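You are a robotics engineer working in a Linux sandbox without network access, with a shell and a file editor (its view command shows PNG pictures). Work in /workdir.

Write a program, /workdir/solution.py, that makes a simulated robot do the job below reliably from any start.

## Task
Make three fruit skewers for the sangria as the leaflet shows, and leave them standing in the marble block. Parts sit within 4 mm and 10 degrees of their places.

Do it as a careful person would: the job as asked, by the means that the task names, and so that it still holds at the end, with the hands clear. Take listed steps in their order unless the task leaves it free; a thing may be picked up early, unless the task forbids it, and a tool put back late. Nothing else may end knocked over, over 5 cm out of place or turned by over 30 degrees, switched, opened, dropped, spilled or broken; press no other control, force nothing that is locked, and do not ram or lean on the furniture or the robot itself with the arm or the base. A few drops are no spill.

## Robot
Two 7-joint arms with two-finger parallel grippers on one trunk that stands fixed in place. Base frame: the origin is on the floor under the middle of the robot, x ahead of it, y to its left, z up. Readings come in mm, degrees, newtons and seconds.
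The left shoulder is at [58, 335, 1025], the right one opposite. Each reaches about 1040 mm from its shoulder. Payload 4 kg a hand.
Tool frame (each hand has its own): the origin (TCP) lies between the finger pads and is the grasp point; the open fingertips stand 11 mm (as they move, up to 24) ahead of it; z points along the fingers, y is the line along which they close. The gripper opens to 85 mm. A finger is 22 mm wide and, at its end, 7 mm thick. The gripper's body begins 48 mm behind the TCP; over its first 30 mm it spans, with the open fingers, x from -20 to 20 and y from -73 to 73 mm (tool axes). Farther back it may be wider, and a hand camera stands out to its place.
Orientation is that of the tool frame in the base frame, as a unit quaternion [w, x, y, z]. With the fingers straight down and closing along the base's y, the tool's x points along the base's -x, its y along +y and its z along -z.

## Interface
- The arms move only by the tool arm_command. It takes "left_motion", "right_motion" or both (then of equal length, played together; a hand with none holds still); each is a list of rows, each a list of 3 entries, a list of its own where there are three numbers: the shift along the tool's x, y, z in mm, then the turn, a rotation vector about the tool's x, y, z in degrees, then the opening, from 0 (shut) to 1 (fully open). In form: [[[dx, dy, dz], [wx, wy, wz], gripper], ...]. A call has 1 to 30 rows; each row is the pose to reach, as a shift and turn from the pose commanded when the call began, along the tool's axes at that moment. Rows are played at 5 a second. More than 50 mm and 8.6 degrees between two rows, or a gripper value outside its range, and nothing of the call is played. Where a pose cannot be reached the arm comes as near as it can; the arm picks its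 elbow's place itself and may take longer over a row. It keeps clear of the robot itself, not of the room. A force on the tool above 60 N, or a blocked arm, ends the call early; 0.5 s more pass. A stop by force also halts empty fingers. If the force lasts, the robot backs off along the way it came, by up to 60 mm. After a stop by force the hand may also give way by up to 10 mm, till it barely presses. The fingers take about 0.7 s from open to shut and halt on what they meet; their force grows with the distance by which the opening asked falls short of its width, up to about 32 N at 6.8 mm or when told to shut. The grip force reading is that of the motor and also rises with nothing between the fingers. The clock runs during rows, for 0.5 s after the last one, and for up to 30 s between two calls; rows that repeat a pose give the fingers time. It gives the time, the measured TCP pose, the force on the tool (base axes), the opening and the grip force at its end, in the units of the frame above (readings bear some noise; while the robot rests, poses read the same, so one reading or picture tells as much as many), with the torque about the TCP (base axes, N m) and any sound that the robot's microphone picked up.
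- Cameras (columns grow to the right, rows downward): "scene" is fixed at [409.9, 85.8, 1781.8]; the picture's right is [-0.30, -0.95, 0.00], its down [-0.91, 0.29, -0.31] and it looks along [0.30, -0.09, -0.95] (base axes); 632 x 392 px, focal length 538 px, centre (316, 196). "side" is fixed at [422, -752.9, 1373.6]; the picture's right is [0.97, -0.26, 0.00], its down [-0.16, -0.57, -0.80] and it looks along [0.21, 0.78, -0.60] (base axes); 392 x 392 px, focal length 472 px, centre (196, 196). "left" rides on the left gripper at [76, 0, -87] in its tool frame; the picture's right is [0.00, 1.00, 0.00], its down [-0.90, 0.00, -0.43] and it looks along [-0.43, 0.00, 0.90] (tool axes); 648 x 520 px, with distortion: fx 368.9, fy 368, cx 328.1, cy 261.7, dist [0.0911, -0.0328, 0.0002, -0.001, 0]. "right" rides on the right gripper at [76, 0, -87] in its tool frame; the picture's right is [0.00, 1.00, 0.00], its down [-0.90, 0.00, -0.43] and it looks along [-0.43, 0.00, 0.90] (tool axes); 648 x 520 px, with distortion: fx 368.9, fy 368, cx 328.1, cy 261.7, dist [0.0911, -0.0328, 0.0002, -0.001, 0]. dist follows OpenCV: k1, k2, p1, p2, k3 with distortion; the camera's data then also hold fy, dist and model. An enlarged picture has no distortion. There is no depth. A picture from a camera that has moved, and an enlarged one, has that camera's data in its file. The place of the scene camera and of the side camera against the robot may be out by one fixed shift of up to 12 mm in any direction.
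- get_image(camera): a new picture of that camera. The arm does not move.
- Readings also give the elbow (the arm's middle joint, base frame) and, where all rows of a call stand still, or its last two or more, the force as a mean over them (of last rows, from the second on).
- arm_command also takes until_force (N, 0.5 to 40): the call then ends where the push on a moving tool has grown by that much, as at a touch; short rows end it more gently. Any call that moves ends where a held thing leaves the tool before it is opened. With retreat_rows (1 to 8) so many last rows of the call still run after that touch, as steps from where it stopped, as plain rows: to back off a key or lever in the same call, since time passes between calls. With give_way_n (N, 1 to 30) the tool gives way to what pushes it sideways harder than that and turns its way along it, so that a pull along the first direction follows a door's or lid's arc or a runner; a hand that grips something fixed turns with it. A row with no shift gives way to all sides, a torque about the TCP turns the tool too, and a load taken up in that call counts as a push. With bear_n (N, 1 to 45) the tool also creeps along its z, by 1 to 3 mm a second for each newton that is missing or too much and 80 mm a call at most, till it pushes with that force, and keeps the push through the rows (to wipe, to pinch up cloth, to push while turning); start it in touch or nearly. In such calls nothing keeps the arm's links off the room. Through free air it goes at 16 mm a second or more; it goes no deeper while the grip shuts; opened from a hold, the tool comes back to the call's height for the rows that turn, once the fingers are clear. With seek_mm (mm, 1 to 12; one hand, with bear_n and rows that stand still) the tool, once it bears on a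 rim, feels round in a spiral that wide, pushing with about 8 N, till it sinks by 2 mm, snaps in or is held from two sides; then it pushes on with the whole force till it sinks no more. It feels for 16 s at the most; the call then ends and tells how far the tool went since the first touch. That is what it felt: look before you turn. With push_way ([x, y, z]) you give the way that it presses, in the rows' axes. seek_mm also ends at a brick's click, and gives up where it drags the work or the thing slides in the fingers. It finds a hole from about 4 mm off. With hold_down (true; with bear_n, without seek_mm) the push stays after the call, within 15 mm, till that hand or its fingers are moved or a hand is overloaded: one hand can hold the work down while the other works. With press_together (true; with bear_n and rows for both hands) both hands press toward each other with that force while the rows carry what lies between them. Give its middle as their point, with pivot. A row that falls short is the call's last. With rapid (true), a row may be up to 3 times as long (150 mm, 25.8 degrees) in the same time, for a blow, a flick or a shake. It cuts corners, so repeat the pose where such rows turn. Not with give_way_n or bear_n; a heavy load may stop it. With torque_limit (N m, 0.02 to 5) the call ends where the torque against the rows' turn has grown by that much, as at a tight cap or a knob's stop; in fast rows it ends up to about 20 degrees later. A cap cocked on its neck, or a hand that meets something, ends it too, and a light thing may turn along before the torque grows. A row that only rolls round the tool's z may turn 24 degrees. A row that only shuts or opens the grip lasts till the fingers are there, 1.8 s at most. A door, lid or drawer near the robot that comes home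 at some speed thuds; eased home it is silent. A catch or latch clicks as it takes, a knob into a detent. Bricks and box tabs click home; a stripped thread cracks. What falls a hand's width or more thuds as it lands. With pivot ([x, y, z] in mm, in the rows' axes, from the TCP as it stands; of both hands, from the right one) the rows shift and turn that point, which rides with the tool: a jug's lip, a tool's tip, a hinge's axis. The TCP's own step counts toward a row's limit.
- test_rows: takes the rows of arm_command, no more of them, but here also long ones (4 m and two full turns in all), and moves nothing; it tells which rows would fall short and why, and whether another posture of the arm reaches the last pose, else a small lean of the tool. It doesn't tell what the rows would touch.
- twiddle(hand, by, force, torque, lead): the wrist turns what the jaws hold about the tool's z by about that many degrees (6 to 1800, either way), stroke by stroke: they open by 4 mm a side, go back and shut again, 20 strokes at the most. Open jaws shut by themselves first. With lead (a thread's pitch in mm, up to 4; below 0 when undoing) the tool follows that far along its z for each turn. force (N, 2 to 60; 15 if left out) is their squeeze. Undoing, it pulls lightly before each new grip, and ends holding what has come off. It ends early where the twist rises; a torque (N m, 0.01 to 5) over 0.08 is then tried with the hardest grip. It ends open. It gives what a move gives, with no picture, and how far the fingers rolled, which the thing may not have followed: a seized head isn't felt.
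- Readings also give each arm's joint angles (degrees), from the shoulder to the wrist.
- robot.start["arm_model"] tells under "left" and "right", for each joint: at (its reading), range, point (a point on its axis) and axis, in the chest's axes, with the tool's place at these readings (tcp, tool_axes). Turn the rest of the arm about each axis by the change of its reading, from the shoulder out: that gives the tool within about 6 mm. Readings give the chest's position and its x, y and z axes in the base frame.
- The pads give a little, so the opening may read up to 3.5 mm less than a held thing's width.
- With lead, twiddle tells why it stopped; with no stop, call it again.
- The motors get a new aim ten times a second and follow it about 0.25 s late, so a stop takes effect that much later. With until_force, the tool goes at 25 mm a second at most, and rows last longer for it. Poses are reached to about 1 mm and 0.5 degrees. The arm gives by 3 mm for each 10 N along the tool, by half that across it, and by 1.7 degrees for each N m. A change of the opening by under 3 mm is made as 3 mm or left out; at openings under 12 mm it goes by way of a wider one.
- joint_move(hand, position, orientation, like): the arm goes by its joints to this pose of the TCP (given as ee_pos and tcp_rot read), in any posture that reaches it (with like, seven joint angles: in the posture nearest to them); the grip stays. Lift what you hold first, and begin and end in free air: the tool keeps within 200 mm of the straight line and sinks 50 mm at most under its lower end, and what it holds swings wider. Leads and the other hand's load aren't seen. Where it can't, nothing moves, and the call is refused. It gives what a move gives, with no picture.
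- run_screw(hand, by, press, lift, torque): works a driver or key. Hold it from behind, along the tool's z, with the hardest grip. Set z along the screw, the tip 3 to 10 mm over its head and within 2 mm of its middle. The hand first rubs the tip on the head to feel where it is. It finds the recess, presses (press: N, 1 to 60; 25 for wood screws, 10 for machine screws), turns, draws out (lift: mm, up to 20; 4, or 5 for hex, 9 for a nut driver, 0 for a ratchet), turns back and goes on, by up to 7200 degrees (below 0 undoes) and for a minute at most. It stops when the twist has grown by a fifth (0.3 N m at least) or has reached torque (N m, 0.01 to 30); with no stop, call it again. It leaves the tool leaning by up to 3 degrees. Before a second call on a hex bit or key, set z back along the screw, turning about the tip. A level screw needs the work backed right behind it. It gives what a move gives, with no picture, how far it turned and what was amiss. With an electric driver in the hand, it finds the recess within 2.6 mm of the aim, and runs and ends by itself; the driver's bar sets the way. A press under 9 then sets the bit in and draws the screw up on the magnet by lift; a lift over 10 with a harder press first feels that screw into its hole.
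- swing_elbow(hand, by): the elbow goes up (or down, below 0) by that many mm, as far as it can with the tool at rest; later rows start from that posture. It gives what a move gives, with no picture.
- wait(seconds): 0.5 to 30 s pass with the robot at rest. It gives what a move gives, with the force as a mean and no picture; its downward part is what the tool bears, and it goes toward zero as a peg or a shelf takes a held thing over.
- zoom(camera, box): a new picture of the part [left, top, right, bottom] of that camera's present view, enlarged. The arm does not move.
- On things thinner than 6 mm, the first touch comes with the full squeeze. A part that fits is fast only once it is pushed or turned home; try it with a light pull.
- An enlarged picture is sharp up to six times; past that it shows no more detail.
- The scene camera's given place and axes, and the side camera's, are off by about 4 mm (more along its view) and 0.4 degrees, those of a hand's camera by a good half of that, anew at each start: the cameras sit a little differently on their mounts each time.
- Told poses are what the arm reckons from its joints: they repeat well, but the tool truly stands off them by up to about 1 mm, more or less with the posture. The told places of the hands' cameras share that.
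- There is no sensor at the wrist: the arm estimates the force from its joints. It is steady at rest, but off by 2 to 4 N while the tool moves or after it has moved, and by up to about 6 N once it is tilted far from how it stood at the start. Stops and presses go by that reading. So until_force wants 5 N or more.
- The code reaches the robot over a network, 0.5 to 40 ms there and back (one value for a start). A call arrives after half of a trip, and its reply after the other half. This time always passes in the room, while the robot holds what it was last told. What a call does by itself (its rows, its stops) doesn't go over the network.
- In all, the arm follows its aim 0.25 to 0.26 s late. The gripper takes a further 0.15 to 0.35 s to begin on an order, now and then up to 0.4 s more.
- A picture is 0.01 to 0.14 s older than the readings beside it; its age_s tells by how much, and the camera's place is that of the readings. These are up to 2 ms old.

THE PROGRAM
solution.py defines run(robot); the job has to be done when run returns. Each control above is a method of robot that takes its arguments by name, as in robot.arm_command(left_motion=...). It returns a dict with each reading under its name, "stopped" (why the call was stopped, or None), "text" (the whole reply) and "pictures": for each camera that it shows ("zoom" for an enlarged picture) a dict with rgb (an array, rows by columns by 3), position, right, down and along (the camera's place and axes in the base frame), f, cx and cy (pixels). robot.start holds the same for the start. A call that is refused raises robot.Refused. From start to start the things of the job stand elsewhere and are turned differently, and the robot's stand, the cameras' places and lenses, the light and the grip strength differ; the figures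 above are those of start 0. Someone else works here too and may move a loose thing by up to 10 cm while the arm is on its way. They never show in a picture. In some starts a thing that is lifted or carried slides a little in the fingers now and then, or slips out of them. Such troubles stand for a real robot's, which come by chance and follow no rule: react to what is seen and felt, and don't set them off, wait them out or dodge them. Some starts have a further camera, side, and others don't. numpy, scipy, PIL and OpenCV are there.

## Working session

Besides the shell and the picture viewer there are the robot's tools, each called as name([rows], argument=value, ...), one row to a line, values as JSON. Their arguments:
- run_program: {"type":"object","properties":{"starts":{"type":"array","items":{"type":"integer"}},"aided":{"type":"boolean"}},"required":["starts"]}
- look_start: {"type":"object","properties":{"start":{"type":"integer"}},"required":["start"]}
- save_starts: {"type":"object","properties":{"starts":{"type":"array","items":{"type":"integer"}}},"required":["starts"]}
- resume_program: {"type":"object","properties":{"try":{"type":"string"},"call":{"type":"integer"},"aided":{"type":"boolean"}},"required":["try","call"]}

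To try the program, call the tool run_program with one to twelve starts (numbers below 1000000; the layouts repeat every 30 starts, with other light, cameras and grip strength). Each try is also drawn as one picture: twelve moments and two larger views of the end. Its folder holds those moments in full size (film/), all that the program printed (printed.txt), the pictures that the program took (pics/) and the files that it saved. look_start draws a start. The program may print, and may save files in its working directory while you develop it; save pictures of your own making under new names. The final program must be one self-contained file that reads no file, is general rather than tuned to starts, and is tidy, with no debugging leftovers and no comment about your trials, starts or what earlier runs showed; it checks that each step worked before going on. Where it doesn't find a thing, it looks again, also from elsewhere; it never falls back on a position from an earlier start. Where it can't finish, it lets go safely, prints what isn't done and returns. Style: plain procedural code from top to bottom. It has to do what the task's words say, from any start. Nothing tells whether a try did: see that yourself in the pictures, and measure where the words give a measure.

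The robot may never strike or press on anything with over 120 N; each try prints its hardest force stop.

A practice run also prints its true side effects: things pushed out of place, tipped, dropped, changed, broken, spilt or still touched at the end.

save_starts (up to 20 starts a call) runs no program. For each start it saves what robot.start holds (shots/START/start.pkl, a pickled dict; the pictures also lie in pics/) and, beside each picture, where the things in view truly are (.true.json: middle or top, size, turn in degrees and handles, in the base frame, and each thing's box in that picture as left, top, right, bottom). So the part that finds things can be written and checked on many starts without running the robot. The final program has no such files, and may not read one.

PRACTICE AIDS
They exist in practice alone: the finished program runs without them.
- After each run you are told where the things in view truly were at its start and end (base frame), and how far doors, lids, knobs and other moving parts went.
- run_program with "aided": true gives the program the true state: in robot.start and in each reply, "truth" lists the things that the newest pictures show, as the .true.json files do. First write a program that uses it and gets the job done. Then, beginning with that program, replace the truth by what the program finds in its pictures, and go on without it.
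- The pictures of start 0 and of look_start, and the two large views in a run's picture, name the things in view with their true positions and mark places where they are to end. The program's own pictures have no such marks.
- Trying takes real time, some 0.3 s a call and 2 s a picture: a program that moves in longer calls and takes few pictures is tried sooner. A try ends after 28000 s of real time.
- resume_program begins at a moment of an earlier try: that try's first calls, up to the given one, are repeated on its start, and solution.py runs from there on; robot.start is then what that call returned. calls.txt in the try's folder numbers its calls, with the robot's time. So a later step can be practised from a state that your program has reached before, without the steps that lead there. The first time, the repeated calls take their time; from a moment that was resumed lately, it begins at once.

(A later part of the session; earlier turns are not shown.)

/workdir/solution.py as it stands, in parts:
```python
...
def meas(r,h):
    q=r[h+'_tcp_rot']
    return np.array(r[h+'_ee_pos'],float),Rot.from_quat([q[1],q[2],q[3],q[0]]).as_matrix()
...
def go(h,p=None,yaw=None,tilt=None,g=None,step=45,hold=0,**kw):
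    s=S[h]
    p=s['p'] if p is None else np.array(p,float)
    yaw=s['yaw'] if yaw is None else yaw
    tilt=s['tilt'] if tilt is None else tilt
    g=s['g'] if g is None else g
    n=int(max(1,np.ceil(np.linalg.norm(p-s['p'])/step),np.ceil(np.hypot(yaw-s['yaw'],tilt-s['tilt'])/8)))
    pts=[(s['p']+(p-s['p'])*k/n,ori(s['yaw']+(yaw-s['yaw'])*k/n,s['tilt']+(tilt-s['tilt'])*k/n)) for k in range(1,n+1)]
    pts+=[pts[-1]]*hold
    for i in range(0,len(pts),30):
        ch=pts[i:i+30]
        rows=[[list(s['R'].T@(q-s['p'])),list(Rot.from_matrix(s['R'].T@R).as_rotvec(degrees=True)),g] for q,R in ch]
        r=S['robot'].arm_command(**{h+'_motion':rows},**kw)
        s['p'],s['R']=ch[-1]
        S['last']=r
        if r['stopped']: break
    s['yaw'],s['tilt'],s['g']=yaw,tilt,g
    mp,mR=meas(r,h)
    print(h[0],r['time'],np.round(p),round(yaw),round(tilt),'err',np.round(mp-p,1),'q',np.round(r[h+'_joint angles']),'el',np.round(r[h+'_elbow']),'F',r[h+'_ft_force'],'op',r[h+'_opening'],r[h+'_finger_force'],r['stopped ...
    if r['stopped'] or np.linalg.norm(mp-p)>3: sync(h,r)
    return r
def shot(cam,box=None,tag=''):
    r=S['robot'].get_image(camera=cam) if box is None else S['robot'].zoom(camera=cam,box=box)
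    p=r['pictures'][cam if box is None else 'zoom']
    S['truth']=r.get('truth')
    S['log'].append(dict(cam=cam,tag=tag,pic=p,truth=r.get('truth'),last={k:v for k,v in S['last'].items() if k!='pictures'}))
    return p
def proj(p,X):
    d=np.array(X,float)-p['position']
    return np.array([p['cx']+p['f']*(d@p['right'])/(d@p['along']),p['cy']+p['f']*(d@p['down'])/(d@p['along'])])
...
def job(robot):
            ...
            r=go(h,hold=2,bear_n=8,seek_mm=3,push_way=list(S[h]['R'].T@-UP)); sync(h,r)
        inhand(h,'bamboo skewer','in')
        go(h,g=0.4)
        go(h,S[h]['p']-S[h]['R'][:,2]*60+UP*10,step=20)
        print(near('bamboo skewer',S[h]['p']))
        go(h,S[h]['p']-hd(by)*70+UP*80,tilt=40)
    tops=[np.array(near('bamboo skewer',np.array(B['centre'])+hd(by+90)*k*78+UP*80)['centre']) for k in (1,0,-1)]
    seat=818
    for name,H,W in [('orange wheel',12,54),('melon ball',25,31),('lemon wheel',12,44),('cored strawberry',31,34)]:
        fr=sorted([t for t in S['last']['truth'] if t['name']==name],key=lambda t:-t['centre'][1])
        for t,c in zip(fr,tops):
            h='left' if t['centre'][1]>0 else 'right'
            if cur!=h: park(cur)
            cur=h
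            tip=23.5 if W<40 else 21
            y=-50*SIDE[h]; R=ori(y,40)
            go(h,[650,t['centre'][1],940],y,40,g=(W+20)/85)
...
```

View /workdir/w/o.png

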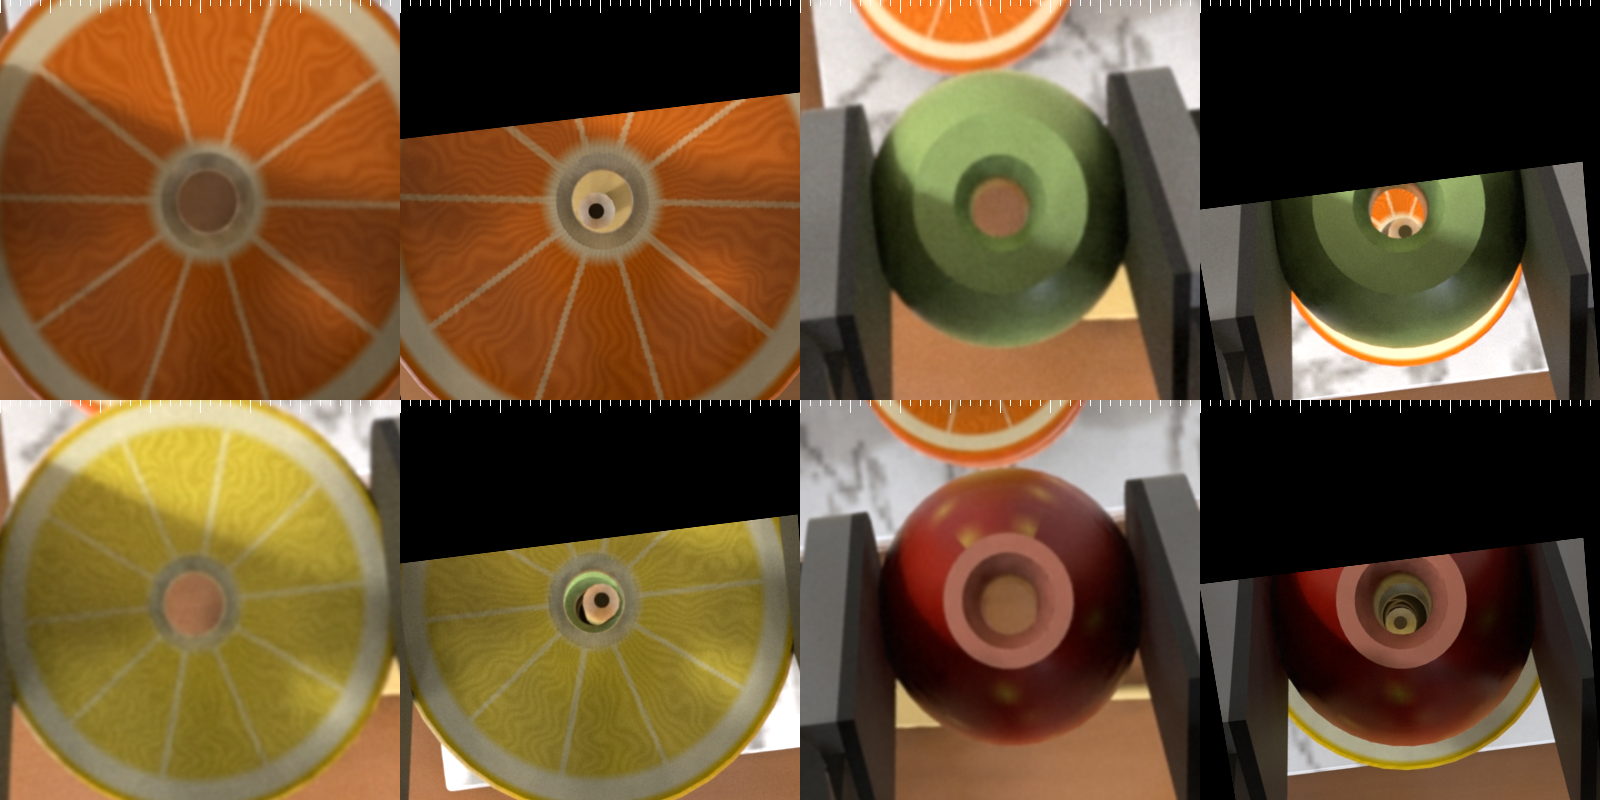

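```bash
cd /workdir; ls runs/007_start1/pics | head -12; head -12 runs/007_start1/calls.txt; df -h . | tail -1; du -sh runs; cat > w/main.py <<'E'
"""Make three fruit skewers as the leaflet shows and leave them standing in the marble block.

Lengths are in mm and angles in degrees. A hand's attitude is given as a yaw (the heading that it
faces) and a tilt (how far its fingers are raised from straight down toward that heading). Every
fine move is aimed with the camera of the hand that makes it.
"""
from types import SimpleNamespace as Record

import cv2
import numpy as np
from scipy.ndimage import gaussian_filter1d, maximum_filter1d
from scipy.spatial.transform import Rotation

UP = np.array([0.0, 0.0, 1.0])
SIDE = {"left": 1, "right": -1}
EASY_POSTURE = [-8, 19, 2, 96, -20, 54, 60]
CAMERA_DOWN_TILT = 25.5     # the hand's camera looks straight down
THREADING_TILT = 40         # the hand's camera looks down the bore of a held fruit

TABLE, BOARD, BLOCK_TOP = 740, 749, 778
MAP_CORNER, MAP_SIZE = np.array([500, -440]), (450, 880)    # maps of the table have one cell per mm
LEAFLET_X, LEAFLET_HALF_WIDTH = 835, 220
BLOCK_LENGTH, BLOCK_WIDTH, SOCKET_PITCH, SOCKET_WIDTH, SOCKET_DEPTH = 236, 72, 78, 17, 20
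HANDLE_LENGTH, PIN_LENGTH = 60, 105

# In the leaflet's order. colour: least hue, most hue, least saturation. rings: the radius and height
# of each circle that shows when the fruit is seen along its bore.
PARTS = {
    "skewer": Record(width=16, height=16, colour=(33, 46, 0.34)),
    "orange": Record(width=54, height=12, colour=(13, 34, 0.4), rings=[(3.45, 1), (5.7, 12), (22.5, 12)]),
    "melon": Record(width=31, height=25, colour=(62, 150, 0.16), rings=[(3.45, 1), (4.6, 25), (8.8, 25), (15.3, 13)]),
    "lemon": Record(width=44, height=12, colour=(45, 62, 0.3), rings=[(3.45, 1), (4.7, 12), (17.3, 12)]),
    "strawberry": Record(width=34, height=31, colour=(-25, 13, 0.3),
                         rings=[(3.45, 1), (4.6, 31), (6.6, 31), (16.3, 11)]),
}


class Setback(Exception):
    """A step did not go as it should."""


# ---------------------------------------------------------------- geometry

def heading(yaw):
    return np.array([np.cos(np.radians(yaw)), np.sin(np.radians(yaw)), 0.0])


def attitude(yaw, tilt):
    """The tool's axes as the columns of a matrix."""
    cos, sin = np.cos(np.radians(tilt)), np.sin(np.radians(tilt))
    return np.column_stack([cos * heading(yaw) + sin * UP, heading(yaw - 90), sin * heading(yaw) - cos * UP])


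def turned(points, yaw):
    return np.asarray(points, float) @ np.array([heading(yaw), heading(yaw + 90), UP])


def unwrapped(hand, yaw):
    """The same yaw, within the range that this hand's wrist turns through."""
    low = -180 - 20 * SIDE[hand]
    return (yaw - low) % 360 + low


def apart(a, b):
    return np.hypot(a[0] - b[0], a[1] - b[1])


def rectangle(length, width):
    return np.array([[1, 1, 0], [-1, 1, 0], [-1, -1, 0], [1, -1, 0], [1, 1, 0]]) * [length / 2, width / 2, 0]


def circle(radius, count=24):
    return radius * np.array([heading(360 * k / count) for k in range(count + 1)])


def pieces(corners, length):
    """A chain of corners, cut into straight pieces of about that length."""
    parts = []
    for a, b in zip(corners, corners[1:]):
        points = np.linspace(a, b, max(1, round(np.linalg.norm(np.subtract(b, a)) / length)) + 1)
        parts.append(np.stack([points[:-1], points[1:]], 1))
    return np.concatenate(parts)


def fingertip(opening):
    """How far the fingertips stand ahead of the TCP."""
    return np.interp(opening, [0, 32, 44, 54, 70, 85], [24, 23.6, 22, 20.4, 16.5, 11])


def finger_drop(tilt, opening):
    """How far the fingers reach below the TCP."""
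    return (fingertip(opening) - 3) * np.cos(np.radians(tilt)) + 8 * abs(np.sin(np.radians(tilt))) + 3


def socket(block, index):
    """The middle of a socket's mouth; the first is the leftmost."""
    return block.top + (1 - index) * SOCKET_PITCH * heading(block.yaw + 90)


def seat(job, hand, index, layer):
    """The point on a skewer where its fruit of that layer (from 0) rests."""
    below = sum(part.height for part in list(PARTS.values())[1:layer + 1])
    return socket(job.blocks[hand], index) + (HANDLE_LENGTH - SOCKET_DEPTH + below) * UP


# ---------------------------------------------------------------- moving

def pose(job, hand):
    w, x, y, z = job.reply[hand + "_tcp_rot"]
    return np.array(job.reply[hand + "_ee_pos"], float), Rotation.from_quat([x, y, z, w]).as_matrix()


def yaw_and_tilt(job, hand):
    axes = pose(job, hand)[1]
    yaw, tilt = np.degrees(np.arctan2([axes[0, 1], axes[2, 0]], [-axes[1, 1], -axes[2, 2]]))
    return np.array([unwrapped(hand, yaw), tilt])


def command(job, hand, rows, **options):
    """Play rows of (shift, turn). Returns whether a force that was asked for ended them."""
    motion = [[list(shift), list(turn), job.opening[hand] / 85] for shift, turn in rows]
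    job.reply = job.robot.arm_command(**{hand + "_motion": motion}, **options)
    stopped = job.reply["stopped"]
    if job.load and ("left the tool" in (stopped or "") or job.reply[hand + "_opening"] < 8):
        lost, job.load = job.load, None
        raise Setback(f"the {lost.kind} slipped out of the fingers")
    if stopped and not options:
        raise Setback(stopped)
    return bool(stopped)


def move(job, hand, position, angles=None, step=40, settle=0, **options):
    """Go straight to a position and a (yaw, tilt), by at most step mm a row. Returns whether a touch ended it."""
    job.angles[hand] = angles = job.angles[hand] if angles is None else np.array(angles, float)
    count = 30
    while count >= 30:
        (here, axes), now = pose(job, hand), yaw_and_tilt(job, hand)
        count = int(max(np.linalg.norm(position - here) / step, np.linalg.norm(angles - now) / 7.5)) + 1
        shares = np.minimum(np.arange(1, count + settle + 1)[:30] / count, 1)
        rows = [(share * (position - here) @ axes,
                 Rotation.from_matrix(axes.T @ attitude(*(now + share * (angles - now)))).as_rotvec(degrees=True))
                for share in shares]
        if command(job, hand, rows, **options):
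            return True
        if (np.linalg.norm(here + shares[-1] * (position - here) - pose(job, hand)[0]) > 12
                or np.linalg.norm(now + shares[-1] * (angles - now) - yaw_and_tilt(job, hand)) > 6):
            raise Setback("the arm fell short of a pose")
    return False


def set_opening(job, hand, opening):
    if abs(opening - job.opening[hand]) > 1:
        job.opening[hand] = min(opening, 85)
        command(job, hand, [(np.zeros(3), np.zeros(3))] * 2)


def lower(job, hand, position, expected=None, step=3, force=8):
    """Go down to a position, or till something is met; returns the height that was reached.

    The force reading is noisy, so a touch above the expected height counts only if it comes twice.
    """
    last = None
    for _ in range(6):
        touched = move(job, hand, position, step=step, until_force=force)
        height = pose(job, hand)[0][2]
        if not touched or (expected is not None and height < expected) or (last and last - height < 2):
            break
        last = height
    return height


# ---------------------------------------------------------------- keeping clear

def cells(points):
    """The (row, column) of the map cell under each point."""
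    return np.clip(np.round(np.asarray(points)[..., :2] - MAP_CORNER), 0, np.subtract(MAP_SIZE, 1)).astype(np.int32)


def raise_map(heights, outline, top):
    patch = cv2.fillConvexPoly(np.zeros_like(heights), np.ascontiguousarray(cells(outline)[:, ::-1]), float(top))
    np.maximum(heights, patch, out=heights)


def footprint(thing):
    """The outline of a loose thing, or of a skewer's handle."""
    if thing.kind == "skewer":
        return thing.at + turned(rectangle(HANDLE_LENGTH, PARTS["skewer"].width), thing.yaw)
    return thing.at + circle(PARTS[thing.kind].width / 2, 12)


def obstacle_maps(job, hand, but=None):
    """Maps of how high things stand on the table, with ever wider margins round them."""
    heights = job.ground.copy()
    raise_map(heights, rectangle(120, 2 * LEAFLET_HALF_WIDTH) + [LEAFLET_X + 60, 0, 0], TABLE + 80)
    raise_map(heights, rectangle(120, 2 * LEAFLET_HALF_WIDTH) + [LEAFLET_X + 85, 0, 0], TABLE + 300)
    for index, stack in enumerate(job.stacks):
        base = seat(job, hand, index, 0)
        if stack:
            raise_map(heights, base + circle(7), base[2] + PIN_LENGTH)
            raise_map(heights, base + circle(13), base[2])
        for layer, kind in enumerate(stack[1:]):
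            raise_map(heights, base + circle(PARTS[kind].width / 2 + 2), seat(job, hand, index, layer + 1)[2])
    for thing in job.things:
        if thing is not but:
            raise_map(heights, footprint(thing), thing.at[2] + PARTS[thing.kind].height)
            if thing.kind == "skewer":
                pin = rectangle(PIN_LENGTH, 5) + [(HANDLE_LENGTH + PIN_LENGTH) / 2, 0, 0]
                raise_map(heights, thing.at + turned(pin, thing.yaw), thing.at[2] + 11)
    return [cv2.dilate(heights, cv2.getStructuringElement(cv2.MORPH_ELLIPSE, (2 * margin + 1,) * 2))
            for margin in (1, 3, 6, 10)]


def hand_points(opening):
    """Points all over the hand, in its tool frame."""
    y, tip = opening / 2, fingertip(opening)
    boxes = [((-9, 9), (y, y + 7), (tip - 3, tip)), ((-11, 11), (y, y + 7), (tip - 38, tip - 3)),
             ((-7, 7), (y + 7, y + 12), (tip - 38, tip - 12)), ((-14, 14), (y + 5, y + 29), (tip - 60, tip - 42)),
             ((-20, 20), (0, 68), (-95, -52)), ((-56, 38), (0, 38), (-160, -85)), ((38, 96), (0, 14), (-116, -84)),
             ((-46, 76), (0, 46), (-260, -138))]
    half = np.concatenate([np.stack(np.meshgrid(*[
        np.linspace(low, high, int((high - low) / (5 if box[2][1] > -40 else 14)) + 2) for low, high in box
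    ]), -1).reshape(-1, 3) for box in boxes])
    return np.concatenate([half, half * [1, -1, 1]])


def room(maps, points, spare=0):
    """How many of the margins these points keep, if they are to stay spare mm above everything."""
    row, column = cells(points).T
    return sum(bool((points[:, 2] > heights[row, column] + spare).all()) for heights in maps)


def travel(job, hand, position, angles, step=40, settle=0):
    """Go to a pose: straight if that way is free, or else over what is in the way."""
    angles = np.array([unwrapped(hand, angles[0]), angles[1]])
    here, now = pose(job, hand)[0], yaw_and_tilt(job, hand)
    maps = obstacle_maps(job, hand)
    body = np.concatenate([hand_points(job.opening[hand])] + ([job.load.points] if job.load else []))
    count = int(max(np.linalg.norm(position - here) / 12, np.linalg.norm(angles - now) / 5)) + 2
    for level in (0, 850, 900, 960, 1010):
        start, end = (np.maximum(point, [-np.inf, -np.inf, level]) for point in (here, position))
        if all(room(maps, start + share * (end - start) + body @ attitude(*(now + share * (angles - now))).T, 5) == 4
               for share in np.linspace(0, 1, count)):
            break
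    if start[2] > here[2]:
        move(job, hand, start, now, step)
    if end[2] > position[2]:
        move(job, hand, end, angles, step)
    move(job, hand, position, angles, step, settle)


def park(job, hand):
    """Take a hand out of the way, and straighten the arm if its wrist has turned over."""
    position, angles = np.array([560.0, 330 * SIDE[hand], 1000]), (-40 * SIDE[hand], 20)
    travel(job, hand, position, angles)
    if np.abs(np.subtract(job.reply[hand + "_joint angles"], EASY_POSTURE)).max() > 70:
        x, y, z, w = Rotation.from_matrix(attitude(*angles)).as_quat()
        job.reply = job.robot.joint_move(hand=hand, position=list(position), orientation=[w, x, y, z],
                                         like=EASY_POSTURE)


def use(job, hand):
    """Make this hand the only one over the work."""
    twisted = np.abs(job.reply[hand + "_joint angles"][4]) > 100
    if job.hand and (job.hand != hand or twisted):
        park(job, job.hand)
    job.hand = hand


# ---------------------------------------------------------------- pictures

def project(pic, points):
    offset = np.asarray(points, float) - pic["position"]
    depth = np.maximum(offset @ pic["along"], 1.0)
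    x, y = offset @ pic["right"] / depth, offset @ pic["down"] / depth
    if pic.get("dist") is not None:
        k1, k2, p1, p2, k3 = pic["dist"]
        r2 = np.minimum(x * x + y * y, 2.0)
        gain = 1 + r2 * (k1 + r2 * (k2 + r2 * k3))
        x, y = (x * gain + 2 * p1 * x * y + p2 * (r2 + 2 * x * x),
                y * gain + 2 * p2 * x * y + p1 * (r2 + 2 * y * y))
    return np.stack([pic["cx"] + pic["f"] * x, pic["cy"] + pic.get("fy", pic["f"]) * y], -1)


def sample(image, pixels, border=cv2.BORDER_CONSTANT):
    grid = pixels.reshape(len(pixels), -1, 2).astype(np.float32)
    values = cv2.remap(image, grid, None, cv2.INTER_LINEAR, borderMode=border)
    return values.reshape(pixels.shape[:-1] + image.shape[2:])


def look(job, hand, at=None, size=None):
    """A calibrated picture from a hand's camera, or a close-up, size mm wide, of the point at."""
    camera = job.cameras[hand]
    if at is None:
        job.reply = job.robot.get_image(camera=hand)
        pic = dict(job.reply["pictures"][hand])
    else:
        lens = job.robot.start["pictures"][hand]
        position, axes = pose(job, hand)
        right, down, depth = ((at - position) @ axes - [76, 0, -87]) @ camera.axes.T - camera.error
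        half = max(54, size / 2 * lens["f"] / depth) * np.array([1, 0.8])
        middle = np.clip(lens["f"] * np.array([right, down]) / depth + [lens["cx"], lens["cy"]],
                         half, lens["rgb"].shape[1::-1] - half)
        job.reply = job.robot.zoom(camera=hand, box=[int(n) for n in (*(middle - half), *(middle + half))])
        pic = dict(job.reply["pictures"]["zoom"])
    pic["position"] = pic["position"] + camera.error @ np.array([pic["right"], pic["down"], pic["along"]])
    pic["rgb"] = cv2.GaussianBlur((pic["rgb"] * camera.gains).astype(np.float32), (0, 0), 0.7)
    pic["log"] = np.log(pic["rgb"] + 8)
    pic["clear"] = np.ones(pic["rgb"].shape[:2], np.float32)
    position, axes = pose(job, hand)
    y, tip = job.reply[hand + "_opening"] / 2 - 0.5, fingertip(job.reply[hand + "_opening"]) + 1
    finger = np.array([[12, y, tip], [-12, y, tip], [12, y + 13, tip], [-20, y - 4, -50], [20, y + 50, -50]])
    for side in (1, -1):
        outline = project(pic, position + finger * [1, side, 1] @ axes.T).astype(np.int32)
        cv2.fillConvexPoly(pic["clear"], cv2.convexHull(outline), 0)
    return pic


def fit_edges(pic, image, model, start, span, strong=0.3):
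    """Find the parameters, within span of start, that lay a model's edges on those of a picture.

    model(parameters) gives straight pieces of edge in space. In an image of one channel, the bright
    side is on their left. Returns the parameters and how well the edges show, from 0 to 1.
    """
    best, span = np.array(start, float), np.array(span, float)
    blur = max(1.0, pic["f"] / 700)
    count = 17 if len(best) > 3 else 35
    steps = np.stack(np.meshgrid(*[np.linspace(-1, 1, count)] * len(best)), -1).reshape(-1, len(best))
    for _ in range(4):
        ends = project(pic, model(best))
        along = ends[:, 1] - ends[:, 0]
        normal = along[:, ::-1] * [1, -1] / np.linalg.norm(along, axis=1, keepdims=True)
        rates = span[:, None] * [((project(pic, model(best + 0.01 * unit)) - ends).mean(1) * normal).sum(1) / 0.01
                                 for unit in np.eye(len(best))]
        reach = np.abs(rates).sum(0)
        offsets = np.arange(-reach.max() - 4 * blur, reach.max() + 4 * blur, 0.25)
        lines = ends[:, :1] + np.linspace(0.05, 0.95, 10)[:, None] * along[:, None]
        pixels = lines[:, None] + offsets[:, None, None] * normal[:, None, None]
        profiles = sample(image, pixels, cv2.BORDER_REPLICATE).mean(2)
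        slopes = gaussian_filter1d(profiles, 4 * blur, axis=1, order=1) * 10 * blur
        votes = np.tanh((np.linalg.norm(slopes, axis=2) if slopes.ndim == 3 else np.maximum(slopes, 0)) / strong)
        scores = sum(np.interp(steps @ rate, offsets, maximum_filter1d(vote, 2 * int(2 * far / count) + 1))
                     for rate, vote, far in zip(rates.T, votes, reach)) / len(votes)
        best += steps[np.argmax(scores - 1e-3 * (steps ** 2).sum(1))] * span
        span *= 0.3
    return best, scores.max()


def calibrate(job, hand):
    """Find how the camera sits on its mount from the open fingers, and its white from the board below."""
    pic = look(job, hand)
    position, axes = pose(job, hand)
    y = job.reply[hand + "_opening"] / 2
    finger = np.concatenate([pieces([[11, y + 6.5, 5], [11, y + 6.5, -5]], 5),
                             pieces([[9, y + 1, 11], [9, y + 6, 11]], 2.5),
                             pieces([[-6, y - 0.1, 11], [6, y - 0.1, 11]], 6),
                             pieces([[-11, y + 0.1, -22], [-11, y + 0.1, 2]], 8)])
    edges = position + np.concatenate([finger, finger[:, ::-1] * [1, -1, 1]]) @ axes.T
    view = np.array([pic["right"], pic["down"], pic["along"]])
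    error, quality = fit_edges(pic, pic["log"][..., 0], lambda shift: edges - shift @ view, (0, 0, 0), (7, 7, 12))
    if quality < 0.6:
        raise Setback(f"the {hand} camera does not show the fingers well")
    pixels = pic["rgb"].reshape(-1, 3)
    white = np.median(pixels[pixels.min(1) >= np.percentile(pixels.min(1), 88)], axis=0)
    job.cameras[hand] = Record(axes=view @ axes, error=error, gains=white.mean() / white, calibrated=True)


# ---------------------------------------------------------------- finding things

def top_view(pic, heights):
    """The picture as a map of the table, for things at these heights; black where nothing is seen."""
    x, y = np.indices(MAP_SIZE) + MAP_CORNER[:, None, None]
    pixels = project(pic, np.stack([x, y, np.broadcast_to(heights, MAP_SIZE)], -1))
    return sample(pic["rgb"] * pic["clear"][..., None], pixels)


def white_mask(rgb):
    _, saturation, value = cv2.split(cv2.cvtColor(rgb, cv2.COLOR_RGB2HSV))
    return (saturation < 0.2) & (value > 0.25 * np.percentile(value, 99))


def colour_mask(rgb, kind):
    hue, saturation, value = cv2.split(cv2.cvtColor(rgb, cv2.COLOR_RGB2HSV))
    low, high, least = PARTS[kind].colour
    mask = ((hue - low) % 360 < high - low) & (saturation > least) & (value > 12)
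    if kind == "orange" and mask.any():     # the table has the same hue, but is duller and darker
        mask &= (saturation > 0.75) | (value > 1.4 * np.median(value[mask]))
    return mask


def match_shape(mask, outline, yaws, least):
    """Where in a map's mask this outline is filled and has a free rim: (place, yaw), the best first."""
    size = int(np.linalg.norm(outline, axis=1).max()) + 6
    best, best_yaw = np.zeros(MAP_SIZE, np.float32), np.zeros(MAP_SIZE)
    for yaw in yaws:
        corners = np.round(16 * (turned(outline, yaw)[:, 1::-1] + size)).astype(np.int32)
        inside = cv2.fillConvexPoly(np.zeros((2 * size + 1,) * 2, np.float32), corners, 1, shift=4)
        rim = cv2.dilate(inside, cv2.getStructuringElement(cv2.MORPH_ELLIPSE, (11, 11))) - inside
        score = cv2.filter2D(mask.astype(np.float32), -1, inside / inside.sum() - rim / rim.sum())
        best_yaw[score > best] = yaw
        best = np.maximum(best, score)
    found = []
    while best.max() > least:
        cell = np.unravel_index(best.argmax(), MAP_SIZE)
        found.append((np.append(MAP_CORNER + cell, 0.0), best_yaw[cell]))
        taken = cells(found[-1][0] + 1.6 * turned(outline, best_yaw[cell]))
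        cv2.fillConvexPoly(best, np.ascontiguousarray(taken[:, ::-1]), 0)
    return found


def fit_block(pic, block):
    """The block as this picture shows it, given about where it is; None if it is not there."""
    outline = pieces(rectangle(BLOCK_WIDTH, BLOCK_LENGTH), 24)
    outward = turned((outline[:, 1] - outline[:, 0]), block.yaw - 90)
    facing = ((pic["position"] - block.top - turned(outline[:, 0], block.yaw)) * outward).sum(1) > 0
    outline[facing, :, 2] = TABLE - BLOCK_TOP       # a side that shows is outlined by its foot
    mouths = [pieces(rectangle(SOCKET_WIDTH, SOCKET_WIDTH)[::-1] + [0, k * SOCKET_PITCH, -0.5], 8.5) for k in (1, 0, -1)]
    edges = np.concatenate([outline] + mouths)
    found, quality = fit_edges(pic, pic["log"][..., 2], lambda p: p[:3] + turned(edges, p[3]),
                               (*block.top, block.yaw), (10, 10, 8, 3))
    return Record(top=found[:3], yaw=found[3]) if quality > 0.35 else None


def find_block(pic):
    mask = white_mask(top_view(pic, BLOCK_TOP))
    for place, yaw in match_shape(mask, rectangle(BLOCK_WIDTH + 2, BLOCK_LENGTH), range(-60, 61, 3), 0.4):
        block = fit_block(pic, Record(top=place + BLOCK_TOP * UP, yaw=yaw))
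        if block and block.top[0] < LEAFLET_X:
            return block
    return None


def find_board(pic):
    """The corners of the board below the camera."""
    mask = white_mask(top_view(pic, BOARD)).astype(np.uint8)
    mask[LEAFLET_X - MAP_CORNER[0] - 5:] = 0
    mask = cv2.morphologyEx(mask, cv2.MORPH_OPEN, np.ones((7, 7), np.uint8))
    outlines = cv2.findContours(mask, cv2.RETR_EXTERNAL, cv2.CHAIN_APPROX_SIMPLE)[0]
    if not outlines:
        raise Setback("no board is seen")
    return cv2.boxPoints(cv2.minAreaRect(max(outlines, key=cv2.contourArea)))[:, ::-1] + MAP_CORNER


def pin_direction(mask, place, yaw):
    """The heading of the pin that leaves a handle lying along yaw; None if it has none."""
    yaws = np.add.outer([yaw, yaw + 180], np.arange(-8, 8.1, 0.5)).ravel()
    lines = np.array([place + np.arange(34, 120, 2)[:, None] * heading(turn) for turn in yaws])
    scores = sample(cv2.GaussianBlur(mask.astype(np.float32), (0, 0), 1.5), (lines[..., :2] - MAP_CORNER)[..., ::-1])
    scores = scores.mean(1)
    return yaws[scores.argmax()] if scores.max() > 0.3 else None


def behind_stack(job, hand, pic, point):
    """Whether the camera sees this point through or close by a skewer that stands in the block."""
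    heights = np.arange(BLOCK_TOP + 25, BLOCK_TOP + 135, 5)
    ray = point + np.outer((heights - point[2]) / (pic["position"][2] - point[2]), pic["position"] - point)
    return any(stack and apart(ray.T, socket(job.blocks[hand], index)).min() < 20
               for index, stack in enumerate(job.stacks))


def scan(job, hand, pic):
    """Bring the list of loose things up to date with what this picture shows."""
    def in_view(thing):
        points = footprint(thing) + PARTS[thing.kind].height / 2 * UP
        return sample(pic["clear"], project(pic, points)).mean() > 0.8 and not behind_stack(job, hand, pic, thing.at)

    found = []
    for kind, part in PARTS.items():
        mask = colour_mask(top_view(pic, job.ground + part.height / 2), kind)
        if kind == "skewer":
            handles = match_shape(mask, rectangle(HANDLE_LENGTH + 2, part.width + 2), range(0, 180, 5), 0.5)
            matches = [(place, pin_direction(mask, place, yaw)) for place, yaw in handles]
        else:
            mask = cv2.morphologyEx(mask.astype(np.uint8), cv2.MORPH_CLOSE, np.ones((5, 5), np.uint8))
            matches = match_shape(mask, circle(23 if kind == "orange" else part.width / 2), [0], 0.5)
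        for place, yaw in matches:
            place[2] = job.ground[tuple(cells(place))]
            on_leaflet = place[0] > LEAFLET_X - 10 and abs(place[1]) < LEAFLET_HALF_WIDTH + 60
            if yaw is not None and not on_leaflet and not behind_stack(job, hand, pic, place):
                found.append(Record(kind=kind, at=place, yaw=yaw))

    def among(thing, others, distance):
        return any(other.kind == thing.kind and apart(other.at, thing.at) < distance for other in others)

    plain = [thing for thing in found if in_view(thing)]
    things = plain + [thing for thing in job.things if not in_view(thing) and not among(thing, plain, 25)]
    job.things = things + [thing for thing in found if not among(thing, things, 30)]


def survey(job, shift=(0, 0, 0)):
    """Look over the whole table with both hands: the boards, the block and all loose things."""
    pictures, ground = [], np.full(MAP_SIZE, TABLE, np.float32)
    for hand in SIDE:
        use(job, hand)
        set_opening(job, hand, 85)
        travel(job, hand, np.add([630, 275 * SIDE[hand], 1000], shift), (0, CAMERA_DOWN_TILT), settle=2)
        if not job.cameras[hand].calibrated:
            calibrate(job, hand)
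        pictures.append((hand, look(job, hand)))
        raise_map(ground, find_board(pictures[-1][1]), BOARD)
        travel(job, hand, np.add([640, 0, 960], shift), (0, CAMERA_DOWN_TILT), settle=2)
        pictures.append((hand, look(job, hand)))
        block = find_block(pictures[-1][1])
        if not block:
            raise Setback("the block is not seen")
        job.blocks[hand] = block
        raise_map(ground, block.top + turned(rectangle(BLOCK_WIDTH, BLOCK_LENGTH), block.yaw), BLOCK_TOP)
    job.ground, job.things = ground, []
    for hand, pic in pictures[1::2] + pictures[::2]:
        scan(job, hand, pic)


def find_tip(pic, near, radius):
    """The tip of a standing pin, which shows as a dark dot; None if there is none within radius of near."""
    offsets = np.moveaxis(np.mgrid[-radius - 2:radius + 2:0.1, -radius - 2:radius + 2:0.1], 0, -1)
    places = near + np.pad(offsets, ((0, 0), (0, 0), (0, 1)))
    view = cv2.GaussianBlur(sample(pic["log"][..., 0], project(pic, places), cv2.BORDER_REPLICATE), (0, 0), 2)
    rim = np.sort([np.roll(view, np.round(step[:2]).astype(int), (0, 1)) for step in circle(14, 12)[1:]], axis=0)
    core = np.max([np.roll(view, np.round(step[:2]).astype(int), (0, 1)) for step in circle(4, 6)[1:]], axis=0)
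    scores = (rim[:6].mean(0) - core) * (np.linalg.norm(offsets, axis=2) < radius)
    return places[np.unravel_index(scores.argmax(), scores.shape)] if scores.max() > 0.15 else None


def fit_bore(pic, kind, foot):
    """The lower end of the bore of an upright fruit that is seen from above; None if it doesn't show."""
    edges = np.concatenate([pieces(circle(radius) + height * UP, 99) for radius, height in PARTS[kind].rings])
    found, quality = fit_edges(pic, pic["log"], lambda place: place + edges, foot, (7, 5, 6))
    return found if quality > 0.4 else None


# ---------------------------------------------------------------- picking up

def grasp_of(thing, hand, yaw, tilt):
    """The pose in which the pads hold a thing just above the ground."""
    part = PARTS[thing.kind]
    point = thing.at + (15 * heading(thing.yaw) if thing.kind == "skewer" else 0)
    lean, waist = np.radians(max(abs(tilt), 1)), min(8 + part.height / 8, 12)
    pad_middle = (min(waist / np.tan(lean), 22 * np.cos(lean)) - waist * np.tan(lean)) / 2
    ahead = np.copysign(1, tilt) * (fingertip(part.width) * np.sin(lean) - 11 * np.cos(lean) + pad_middle)
    position = point - ahead * heading(yaw) + (finger_drop(tilt, part.width) + 1) * UP
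    return Record(thing=thing, hand=hand, angles=np.array([unwrapped(hand, yaw), tilt]), position=position,
                  opening=part.width + 14)


def strain(grasp):
    """How awkward a grasp is for the arm."""
    side = SIDE[grasp.hand]
    fingers = attitude(*grasp.angles)[:, 2]
    reach = np.linalg.norm(grasp.position + 40 * UP - 310 * fingers - [60, 335 * side, 1025])
    return (4 * max(0, reach - 715) + 2 * max(0, 380 - reach) + 4 * max(0, grasp.angles[0] * side - 130)
            + 0.3 * max(0, -side * (grasp.position - 310 * fingers)[1]))


def choose_grasp(job, things, last=None):
    """The easiest grasp, with room for the hand, on any of these things; the last one while it will do."""
    options = []
    for thing in things:
        maps, body = obstacle_maps(job, job.hand, but=thing), hand_points(PARTS[thing.kind].width + 14)
        for hand, side in SIDE.items():
            if thing.kind == "skewer":      # the one nearest to the block goes first, before pins stand there
                ways = [(thing.yaw, tilt, abs(tilt + 22) - thing.at[0] / 5) for tilt in (-28, -22, -16, -10)]
            else:
                ways = [(yaw, THREADING_TILT, abs(yaw + 50 * side) / 5 - thing.at[1] / 20) for yaw in range(-180, 180, 10)]
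            for yaw, tilt, cost in ways:
                grasp = grasp_of(thing, hand, yaw, tilt)
                grasp.room = room(maps, grasp.position + body @ attitude(yaw, tilt).T, -1)
                cost += strain(grasp) + (400, 60, 20, 5, 0)[grasp.room]
                cost += 80 * sum(alike(grasp, failed, 25) for failed in job.failed)
                options.append((cost - 15 * bool(last and alike(grasp, last, 5)), grasp))
    return min(options, key=lambda option: option[0])[1]


def alike(grasp, other, degrees):
    return (grasp.hand == other.hand and np.linalg.norm(grasp.angles - other.angles) < degrees
            and apart(grasp.thing.at, other.thing.at) < 15)


def look_again(job, grasp):
    """Look where a grasp's thing is now; returns the nearest of its kind, or None."""
    scan(job, grasp.hand, look(job, grasp.hand))
    near = [thing for thing in job.things if thing.kind == grasp.thing.kind and apart(thing.at, grasp.thing.at) < 130]
    return min(near, key=lambda thing: apart(thing.at, grasp.thing.at), default=None)


def reach_for(job, kind):
    """Bring the open fingers round a thing of this kind, following it if it has been moved."""
    thing = grasp = None
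    for _ in range(10):
        things = [thing] if thing else [other for other in job.things if other.kind == kind]
        if not things:
            raise Setback(f"no loose {kind} is seen")
        grasp = choose_grasp(job, things, grasp)
        hand = grasp.hand
        use(job, hand)
        job.opening[hand] = grasp.opening
        job.failed.append(grasp)
        travel(job, hand, grasp.position + 55 * UP, grasp.angles, settle=2)
        thing = look_again(job, grasp)
        job.failed.pop()
        if not thing or not alike(choose_grasp(job, [thing], grasp), grasp, 5) or apart(thing.at, grasp.thing.at) > 6:
            continue
        grasp = grasp_of(thing, hand, thing.yaw if kind == "skewer" else grasp.angles[0], grasp.angles[1])
        move(job, hand, grasp.position + 45 * UP, grasp.angles)
        lower(job, hand, grasp.position + 8 * UP, step=5)
        height = lower(job, hand, grasp.position - 9 * UP, grasp.position[2] + 4, step=2)
        if height < grasp.position[2] + 6:
            grasp.ground = height - finger_drop(grasp.angles[1], grasp.opening)
            grasp.position[2] += grasp.ground - thing.at[2]
            move(job, hand, grasp.position, settle=1)
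            thing = look_again(job, grasp)
            if thing and apart(thing.at, grasp.thing.at) < 3.5:
                grasp.thing = thing
                return grasp
        else:
            job.failed.append(grasp)
        move(job, hand, pose(job, hand)[0] + 55 * UP, step=20)
    raise Setback(f"the fingers did not get round a {kind}")


def pick(job, kind):
    """Take a loose thing of this kind and lift it a little."""
    grasp = reach_for(job, kind)
    hand, thing, part = grasp.hand, grasp.thing, PARTS[kind]
    set_opening(job, hand, 0)
    if not part.width - 7 < job.reply[hand + "_opening"] < part.width + 2:
        job.failed.append(grasp)
        set_opening(job, hand, grasp.opening)
        raise Setback(f"the fingers did not close on the {kind}")
    position, axes = pose(job, hand)
    foot = np.append(thing.at[:2], grasp.ground)
    if kind == "skewer":
        foot += part.width / 2 * UP - HANDLE_LENGTH / 2 * heading(grasp.angles[0])
        points = foot - 8 * UP + np.outer(np.arange(0, HANDLE_LENGTH + PIN_LENGTH, 5), heading(grasp.angles[0]))
    else:
        points = foot + circle(part.width / 2)
    job.things.remove(thing)
    job.load = Record(kind=kind, foot=(foot - position) @ axes * [1, 0, 1], points=(points - position) @ axes,
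                      angles=grasp.angles)
    move(job, hand, position + 42 * UP, step=15)


# ---------------------------------------------------------------- putting together

def holding_at(job, foot, angles):
    """Where the TCP has to be for the foot of the held thing to be at that point."""
    return foot - attitude(*angles) @ job.load.foot


def aim_at_socket(job, hand, mouth, angles):
    """Look at the handle's foot and the socket below it; returns where the socket's mouth is."""
    position, axes = pose(job, hand)
    pic = look(job, hand, position + axes @ job.load.foot, 70)
    position, axes = pose(job, hand)
    foot, half = position + axes @ job.load.foot, PARTS["skewer"].width / 2
    handle = turned(pieces([[-half, half, 12], [-half, half, 2]], 5).tolist()
                    + pieces([[-half, half - 2, 0], [-half, 2 - half, 0]], 3).tolist()
                    + pieces([[-half, -half, 2], [-half, -half, 12]], 5).tolist(), angles[0])
    shift, quality = fit_edges(pic, pic["log"][..., 0] - pic["log"][..., 2],
                               lambda p: foot + handle + p[0] * heading(angles[0] + 90) + p[1] * UP, (0, 0), (2, 12), 0.2)
    if quality < 0.35:
        raise Setback("the handle does not sit in the fingers as it should")
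    job.load.foot = job.load.foot + (shift[0] * heading(angles[0] + 90) + shift[1] * UP) @ axes
    half = SOCKET_WIDTH / 2
    rim = turned(np.concatenate([pieces([[3 - half, -half, 0], [0.5 - half, -half, 0]], 1.2),
                                 pieces([[-half, 2 - half, 0], [-half, half - 2, 0]], 3),
                                 pieces([[0.5 - half, half, 0], [3 - half, half, 0]], 1.2)]) - 0.8 * UP, angles[0])
    shift, quality = fit_edges(pic, pic["log"][..., 2], lambda p: mouth + rim + [*p, 0], (0, 0), (4, 4))
    return mouth + [*shift, 0] if quality > 0.4 else mouth


def stand_skewer(job, index):
    """Turn the held skewer upright and let its handle down into a socket."""
    hand, block = job.hand, job.blocks[job.hand]
    angles = (block.yaw, job.load.angles[1] + 90)
    front = block.top - 135 * heading(block.yaw) + SIDE[hand] * SOCKET_PITCH / 2 * heading(block.yaw + 90)
    travel(job, hand, holding_at(job, front + 28 * UP, angles), angles, step=25, settle=2)
    block = fit_block(look(job, hand), block)
    if not block:
        raise Setback("the block is not where it was")
    mouth, angles = socket(block, index), (block.yaw, angles[1])
    move(job, hand, holding_at(job, mouth + 28 * UP - 60 * heading(block.yaw), angles), angles, step=25)
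    move(job, hand, holding_at(job, mouth + 24 * UP, angles), step=25)
    for height in (16, 10):
        move(job, hand, holding_at(job, mouth + height * UP, angles), settle=2)
        mouth = aim_at_socket(job, hand, mouth, angles)
    for attempt in range(3):
        at_mouth = holding_at(job, mouth, angles)
        for height in (5, 3):
            move(job, hand, at_mouth + height * UP, settle=1)
        bottom = at_mouth - (SOCKET_DEPTH + 6) * UP
        depth = at_mouth[2] - lower(job, hand, bottom, at_mouth[2] - SOCKET_DEPTH + 4, step=2)
        if depth < SOCKET_DEPTH - 5:
            command(job, hand, [(np.zeros(3), np.zeros(3))] * 3, bear_n=8, seek_mm=3,
                    push_way=list(-UP @ pose(job, hand)[1]))
            depth = at_mouth[2] - pose(job, hand)[0][2]
        if depth > SOCKET_DEPTH - 5:
            return let_go(job, hand, index)
        move(job, hand, holding_at(job, mouth + 12 * UP, angles), angles, step=10, settle=2)
        mouth = aim_at_socket(job, hand, mouth, angles)
    raise Setback("the handle does not go into the socket")


def aim_at_pin(job, hand, tip, angles):
    """Bring the held fruit's bore over a pin's tip, looking through it; returns where the tip is."""
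    for _ in range(4):
        move(job, hand, holding_at(job, tip + 9 * UP, angles), step=15, settle=2)
        position, axes = pose(job, hand)
        pic = look(job, hand, position + axes @ job.load.foot, 60)
        position, axes = pose(job, hand)
        foot = fit_bore(pic, job.load.kind, position + axes @ job.load.foot)
        if foot is None:
            raise Setback(f"the {job.load.kind} does not sit in the fingers as it should")
        job.load.foot = (foot - position) @ axes
        sight = foot - pic["position"]
        seen = find_tip(pic, foot + sight * (tip[2] - foot[2]) / sight[2], 3)
        tip = tip if seen is None else seen
        if apart(tip, foot) < 1.2:
            break
    return tip


def thread_fruit(job, index):
    """Carry the held fruit to a skewer, low over the table, and slide it down the pin."""
    hand, block = job.hand, job.blocks[job.hand]
    angles, ahead = (block.yaw, THREADING_TILT), heading(block.yaw)
    rest = seat(job, hand, index, len(job.stacks[index]) - 1)
    tip = seat(job, hand, index, 0) + PIN_LENGTH * UP
    here = pose(job, hand)[0]
    front = holding_at(job, tip - 115 * ahead, angles)
    if here[0] > front[0]:
        travel(job, hand, np.array([front[0], *here[1:]]), job.load.angles, step=25)
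    travel(job, hand, np.array([*front[:2], here[2]]), angles, step=25)
    move(job, hand, front + 12 * UP, step=25)
    for back in (45, 38, 55):
        move(job, hand, holding_at(job, tip + 12 * UP - back * ahead, angles), step=25, settle=2)
        seen = find_tip(look(job, hand, tip, 40), tip, 11)
        if seen is not None:
            break
    else:
        raise Setback("the pin is not where it should be")
    tip = seen
    move(job, hand, holding_at(job, tip + 12 * UP, angles), step=20)
    for attempt in range(3):
        tip = aim_at_pin(job, hand, tip, angles)
        at_tip = holding_at(job, tip, angles)
        move(job, hand, at_tip + 5 * UP)
        if lower(job, hand, at_tip - 16 * UP, step=2, force=6) < at_tip[2] - 12:
            seated = holding_at(job, np.append(tip[:2], rest[2]), angles)
            lower(job, hand, seated + 8 * UP, step=5)
            lower(job, hand, seated - 7 * UP, seated[2] + 5, step=2, force=6)
            return let_go(job, hand, index)
        move(job, hand, at_tip + 10 * UP, step=10)
    raise Setback(f"the {job.load.kind} does not go onto the pin")


def let_go(job, hand, index):
    """Open the fingers and draw them back from a skewer in the block."""
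    kind, job.load = job.load.kind, None
    position, axes = pose(job, hand)
    move(job, hand, position + 0.5 * UP)
    set_opening(job, hand, PARTS[kind].width + 14)
    move(job, hand, position - 55 * axes[:, 2] + 10 * UP, step=15)


def in_place(job, kind, index):
    """Look whether a skewer, or a fruit on it, is where it belongs."""
    hand, part, layer = job.hand, PARTS[kind], len(job.stacks[index]) - 1
    yaw = job.blocks[hand].yaw
    rest = seat(job, hand, index, max(layer, 0))
    travel(job, hand, rest + 40 * UP - 105 * heading(yaw), (yaw, 55), settle=1)
    if kind == "skewer":
        points = rest + turned([[-8, y, z] for y in (-3, 0, 3) for z in range(-32, -4, 4)], yaw)
    else:
        radius, height = (0.3 * part.width, part.height) if part.height < 20 else (0.45 * part.width, 0.6 * part.height)
        points = rest + height * UP + turned(circle(radius)[8:17], yaw)
    pic = look(job, hand)
    return sample(colour_mask(pic["rgb"], kind).astype(np.float32), project(pic, points)).mean() > 0.5


def put_down(job, hand):
    """Lay the held thing on a free spot of the table in front of the block."""
    load = job.load
    angles = (90 * SIDE[hand] if load.kind == "skewer" else -50 * SIDE[hand], load.angles[1])
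    maps = obstacle_maps(job, hand)
    body = np.concatenate([hand_points(PARTS[load.kind].width + 14), load.points]) @ attitude(*angles).T
    spots = [np.array([x, y * SIDE[hand], TABLE - body[:, 2].min()]) for x in (620, 590, 650, 560) for y in (0, 50, 100, -50)]
    spot = max(spots, key=lambda spot: room(maps, spot + body, -2))
    travel(job, hand, spot + 45 * UP, angles, step=25)
    lower(job, hand, spot - 8 * UP, spot[2] + 6)
    job.load = None
    set_opening(job, hand, PARTS[load.kind].width + 14)
    move(job, hand, pose(job, hand)[0] + 55 * UP, step=20)


def recover(job):
    """After a setback: rise clear, and lay down what is still held."""
    hand = job.hand
    position = pose(job, hand)[0]
    job.angles[hand] = yaw_and_tilt(job, hand)
    move(job, hand, np.append(position[:2], max(position[2], 860)), step=20)
    if job.load:
        put_down(job, hand)


def add_part(job, kind, index):
    """Put one part in its place, with a fresh look and another try after each setback."""
    job.failed = []
    for attempt in range(6):
        try:
            if attempt:
                recover(job)
                if in_place(job, kind, index):
                    return True
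                survey(job, (-25 * (attempt % 3 - 1), 0, 0))
            pick(job, kind)
            (stand_skewer if kind == "skewer" else thread_fruit)(job, index)
            if in_place(job, kind, index):
                return True
            print(f"The {kind} is not seen in its place.")
        except (Setback, job.robot.Refused) as setback:
            print(f"Setback with the {kind} for socket {index + 1}: {setback}.")
    return False


def run(robot):
    job = Record(robot=robot, reply=robot.start, hand=None, load=None, things=[], failed=[], blocks={},
                 stacks=[[], [], []], opening={hand: 85 for hand in SIDE},
                 ground=np.full(MAP_SIZE, BLOCK_TOP, np.float32),
                 cameras={hand: Record(error=np.zeros(3), gains=np.ones(3), calibrated=False) for hand in SIDE})
    job.angles = {hand: yaw_and_tilt(job, hand) for hand in SIDE}
    job.blocks = {hand: Record(top=np.zeros(3), yaw=0) for hand in SIDE}
    park(job, "right")
    survey(job)
    for step, kind in enumerate(PARTS):
        for index, stack in enumerate(job.stacks):
            if len(stack) == step and add_part(job, kind, index):
                stack.append(kind)
    recover(job)
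    park(job, job.hand)
    for index, stack in enumerate(job.stacks):
        missing = list(PARTS)[len(stack):]
        print(f"Skewer {index + 1}: " + ("not done, it lacks " + ", ".join(missing) if missing else "done"))
E
cat > w/dbg.py <<'E'


# ======== practice-only logging ========
import pickle, traceback, sys, time as _time
LOG = []
class _Spy:
    def __init__(s, robot): s._r = robot; s.start = robot.start; s.Refused = robot.Refused; s.n = 0
    def __getattr__(s, name):
        f = getattr(s._r, name)
        def call(**kw):
            s.n += 1
            if HOOK: HOOK(s, name, kw)
            try: r = f(**kw)
            except s._r.Refused as e:
                LOG.append(dict(t='refused', name=name, kw=kw, why=str(e))); raise
            st = []; fr = sys._getframe(1)
            while fr and fr.f_code.co_name != 'run': st.append(fr.f_code.co_name); fr = fr.f_back
            e = {k: v for k, v in r.items() if k != 'pictures'}
            e['pictures'] = {c: dict(p, rgb=cv2.imencode('.png', np.asarray(p['rgb']))[1]) for c, p in r.get('pictures', {}).items()}
            LOG.append(dict(t='call', n=s.n, name=name, kw=kw, r=e, stack=st[::-1]))
            return r
        return call
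HOOK = None
def _wrap(name):
    f = globals()[name]
    def g(*a, **k):
        out = f(*a, **k)
        job = a[0] if hasattr(a[0], 'robot') else None
        keep = [x for x in a if isinstance(x, (str, int, float, tuple)) or (isinstance(x, np.ndarray) and x.size < 10)]
        LOG.append(pickle.loads(pickle.dumps(dict(t='fn', name=name, by=sys._getframe(1).f_code.co_name, args=keep, out=out,
                   load=job and job.load and (job.load.kind, job.load.foot), cams=job and name == 'calibrate' and job.cameras))))
        return out
    globals()[name] = g
for _n in 'fit_edges fit_block find_tip fit_bore lower reach_for aim_at_socket aim_at_pin in_place pick calibrate look_again'.split(): _wrap(_n)
_run = run
def run(robot):
    t0 = _time.time(); spy = _Spy(robot)
    LOG.append(dict(t='start', r={k: v for k, v in robot.start.items()}))
    try: _run(spy)
    except Exception: traceback.print_exc(file=sys.stdout)
    finally:
        pickle.dump(LOG, open('log.pkl', 'wb')); print('calls', spy.n, 'real', round(_time.time() - t0))
E
cat w/main.py w/dbg.py > solution.py; python3 -c "import solution"; wc -l w/main.py
```

```text
000_left.json
000_left.png
000_right.json
000_right.png
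000_scene.json
000_scene.png
000_side.json
000_side.png
005_left.json
005_left.png
006_right.json
006_right.png
1 5.1 s arm_command
2 10.3 s arm_command
3 10.3 s get_image
4 10.3 s get_image
5 12.4 s arm_command
6 12.4 s get_image
7 12.4 s zoom
8 15.1 s arm_command
9 15.1 s get_image
10 18.1 s arm_command
11 20.1 s arm_command
12 20.2 s get_image
/dev/vda        252G  1.9G   80G   3% /
389M	runs
841 w/main.py
```

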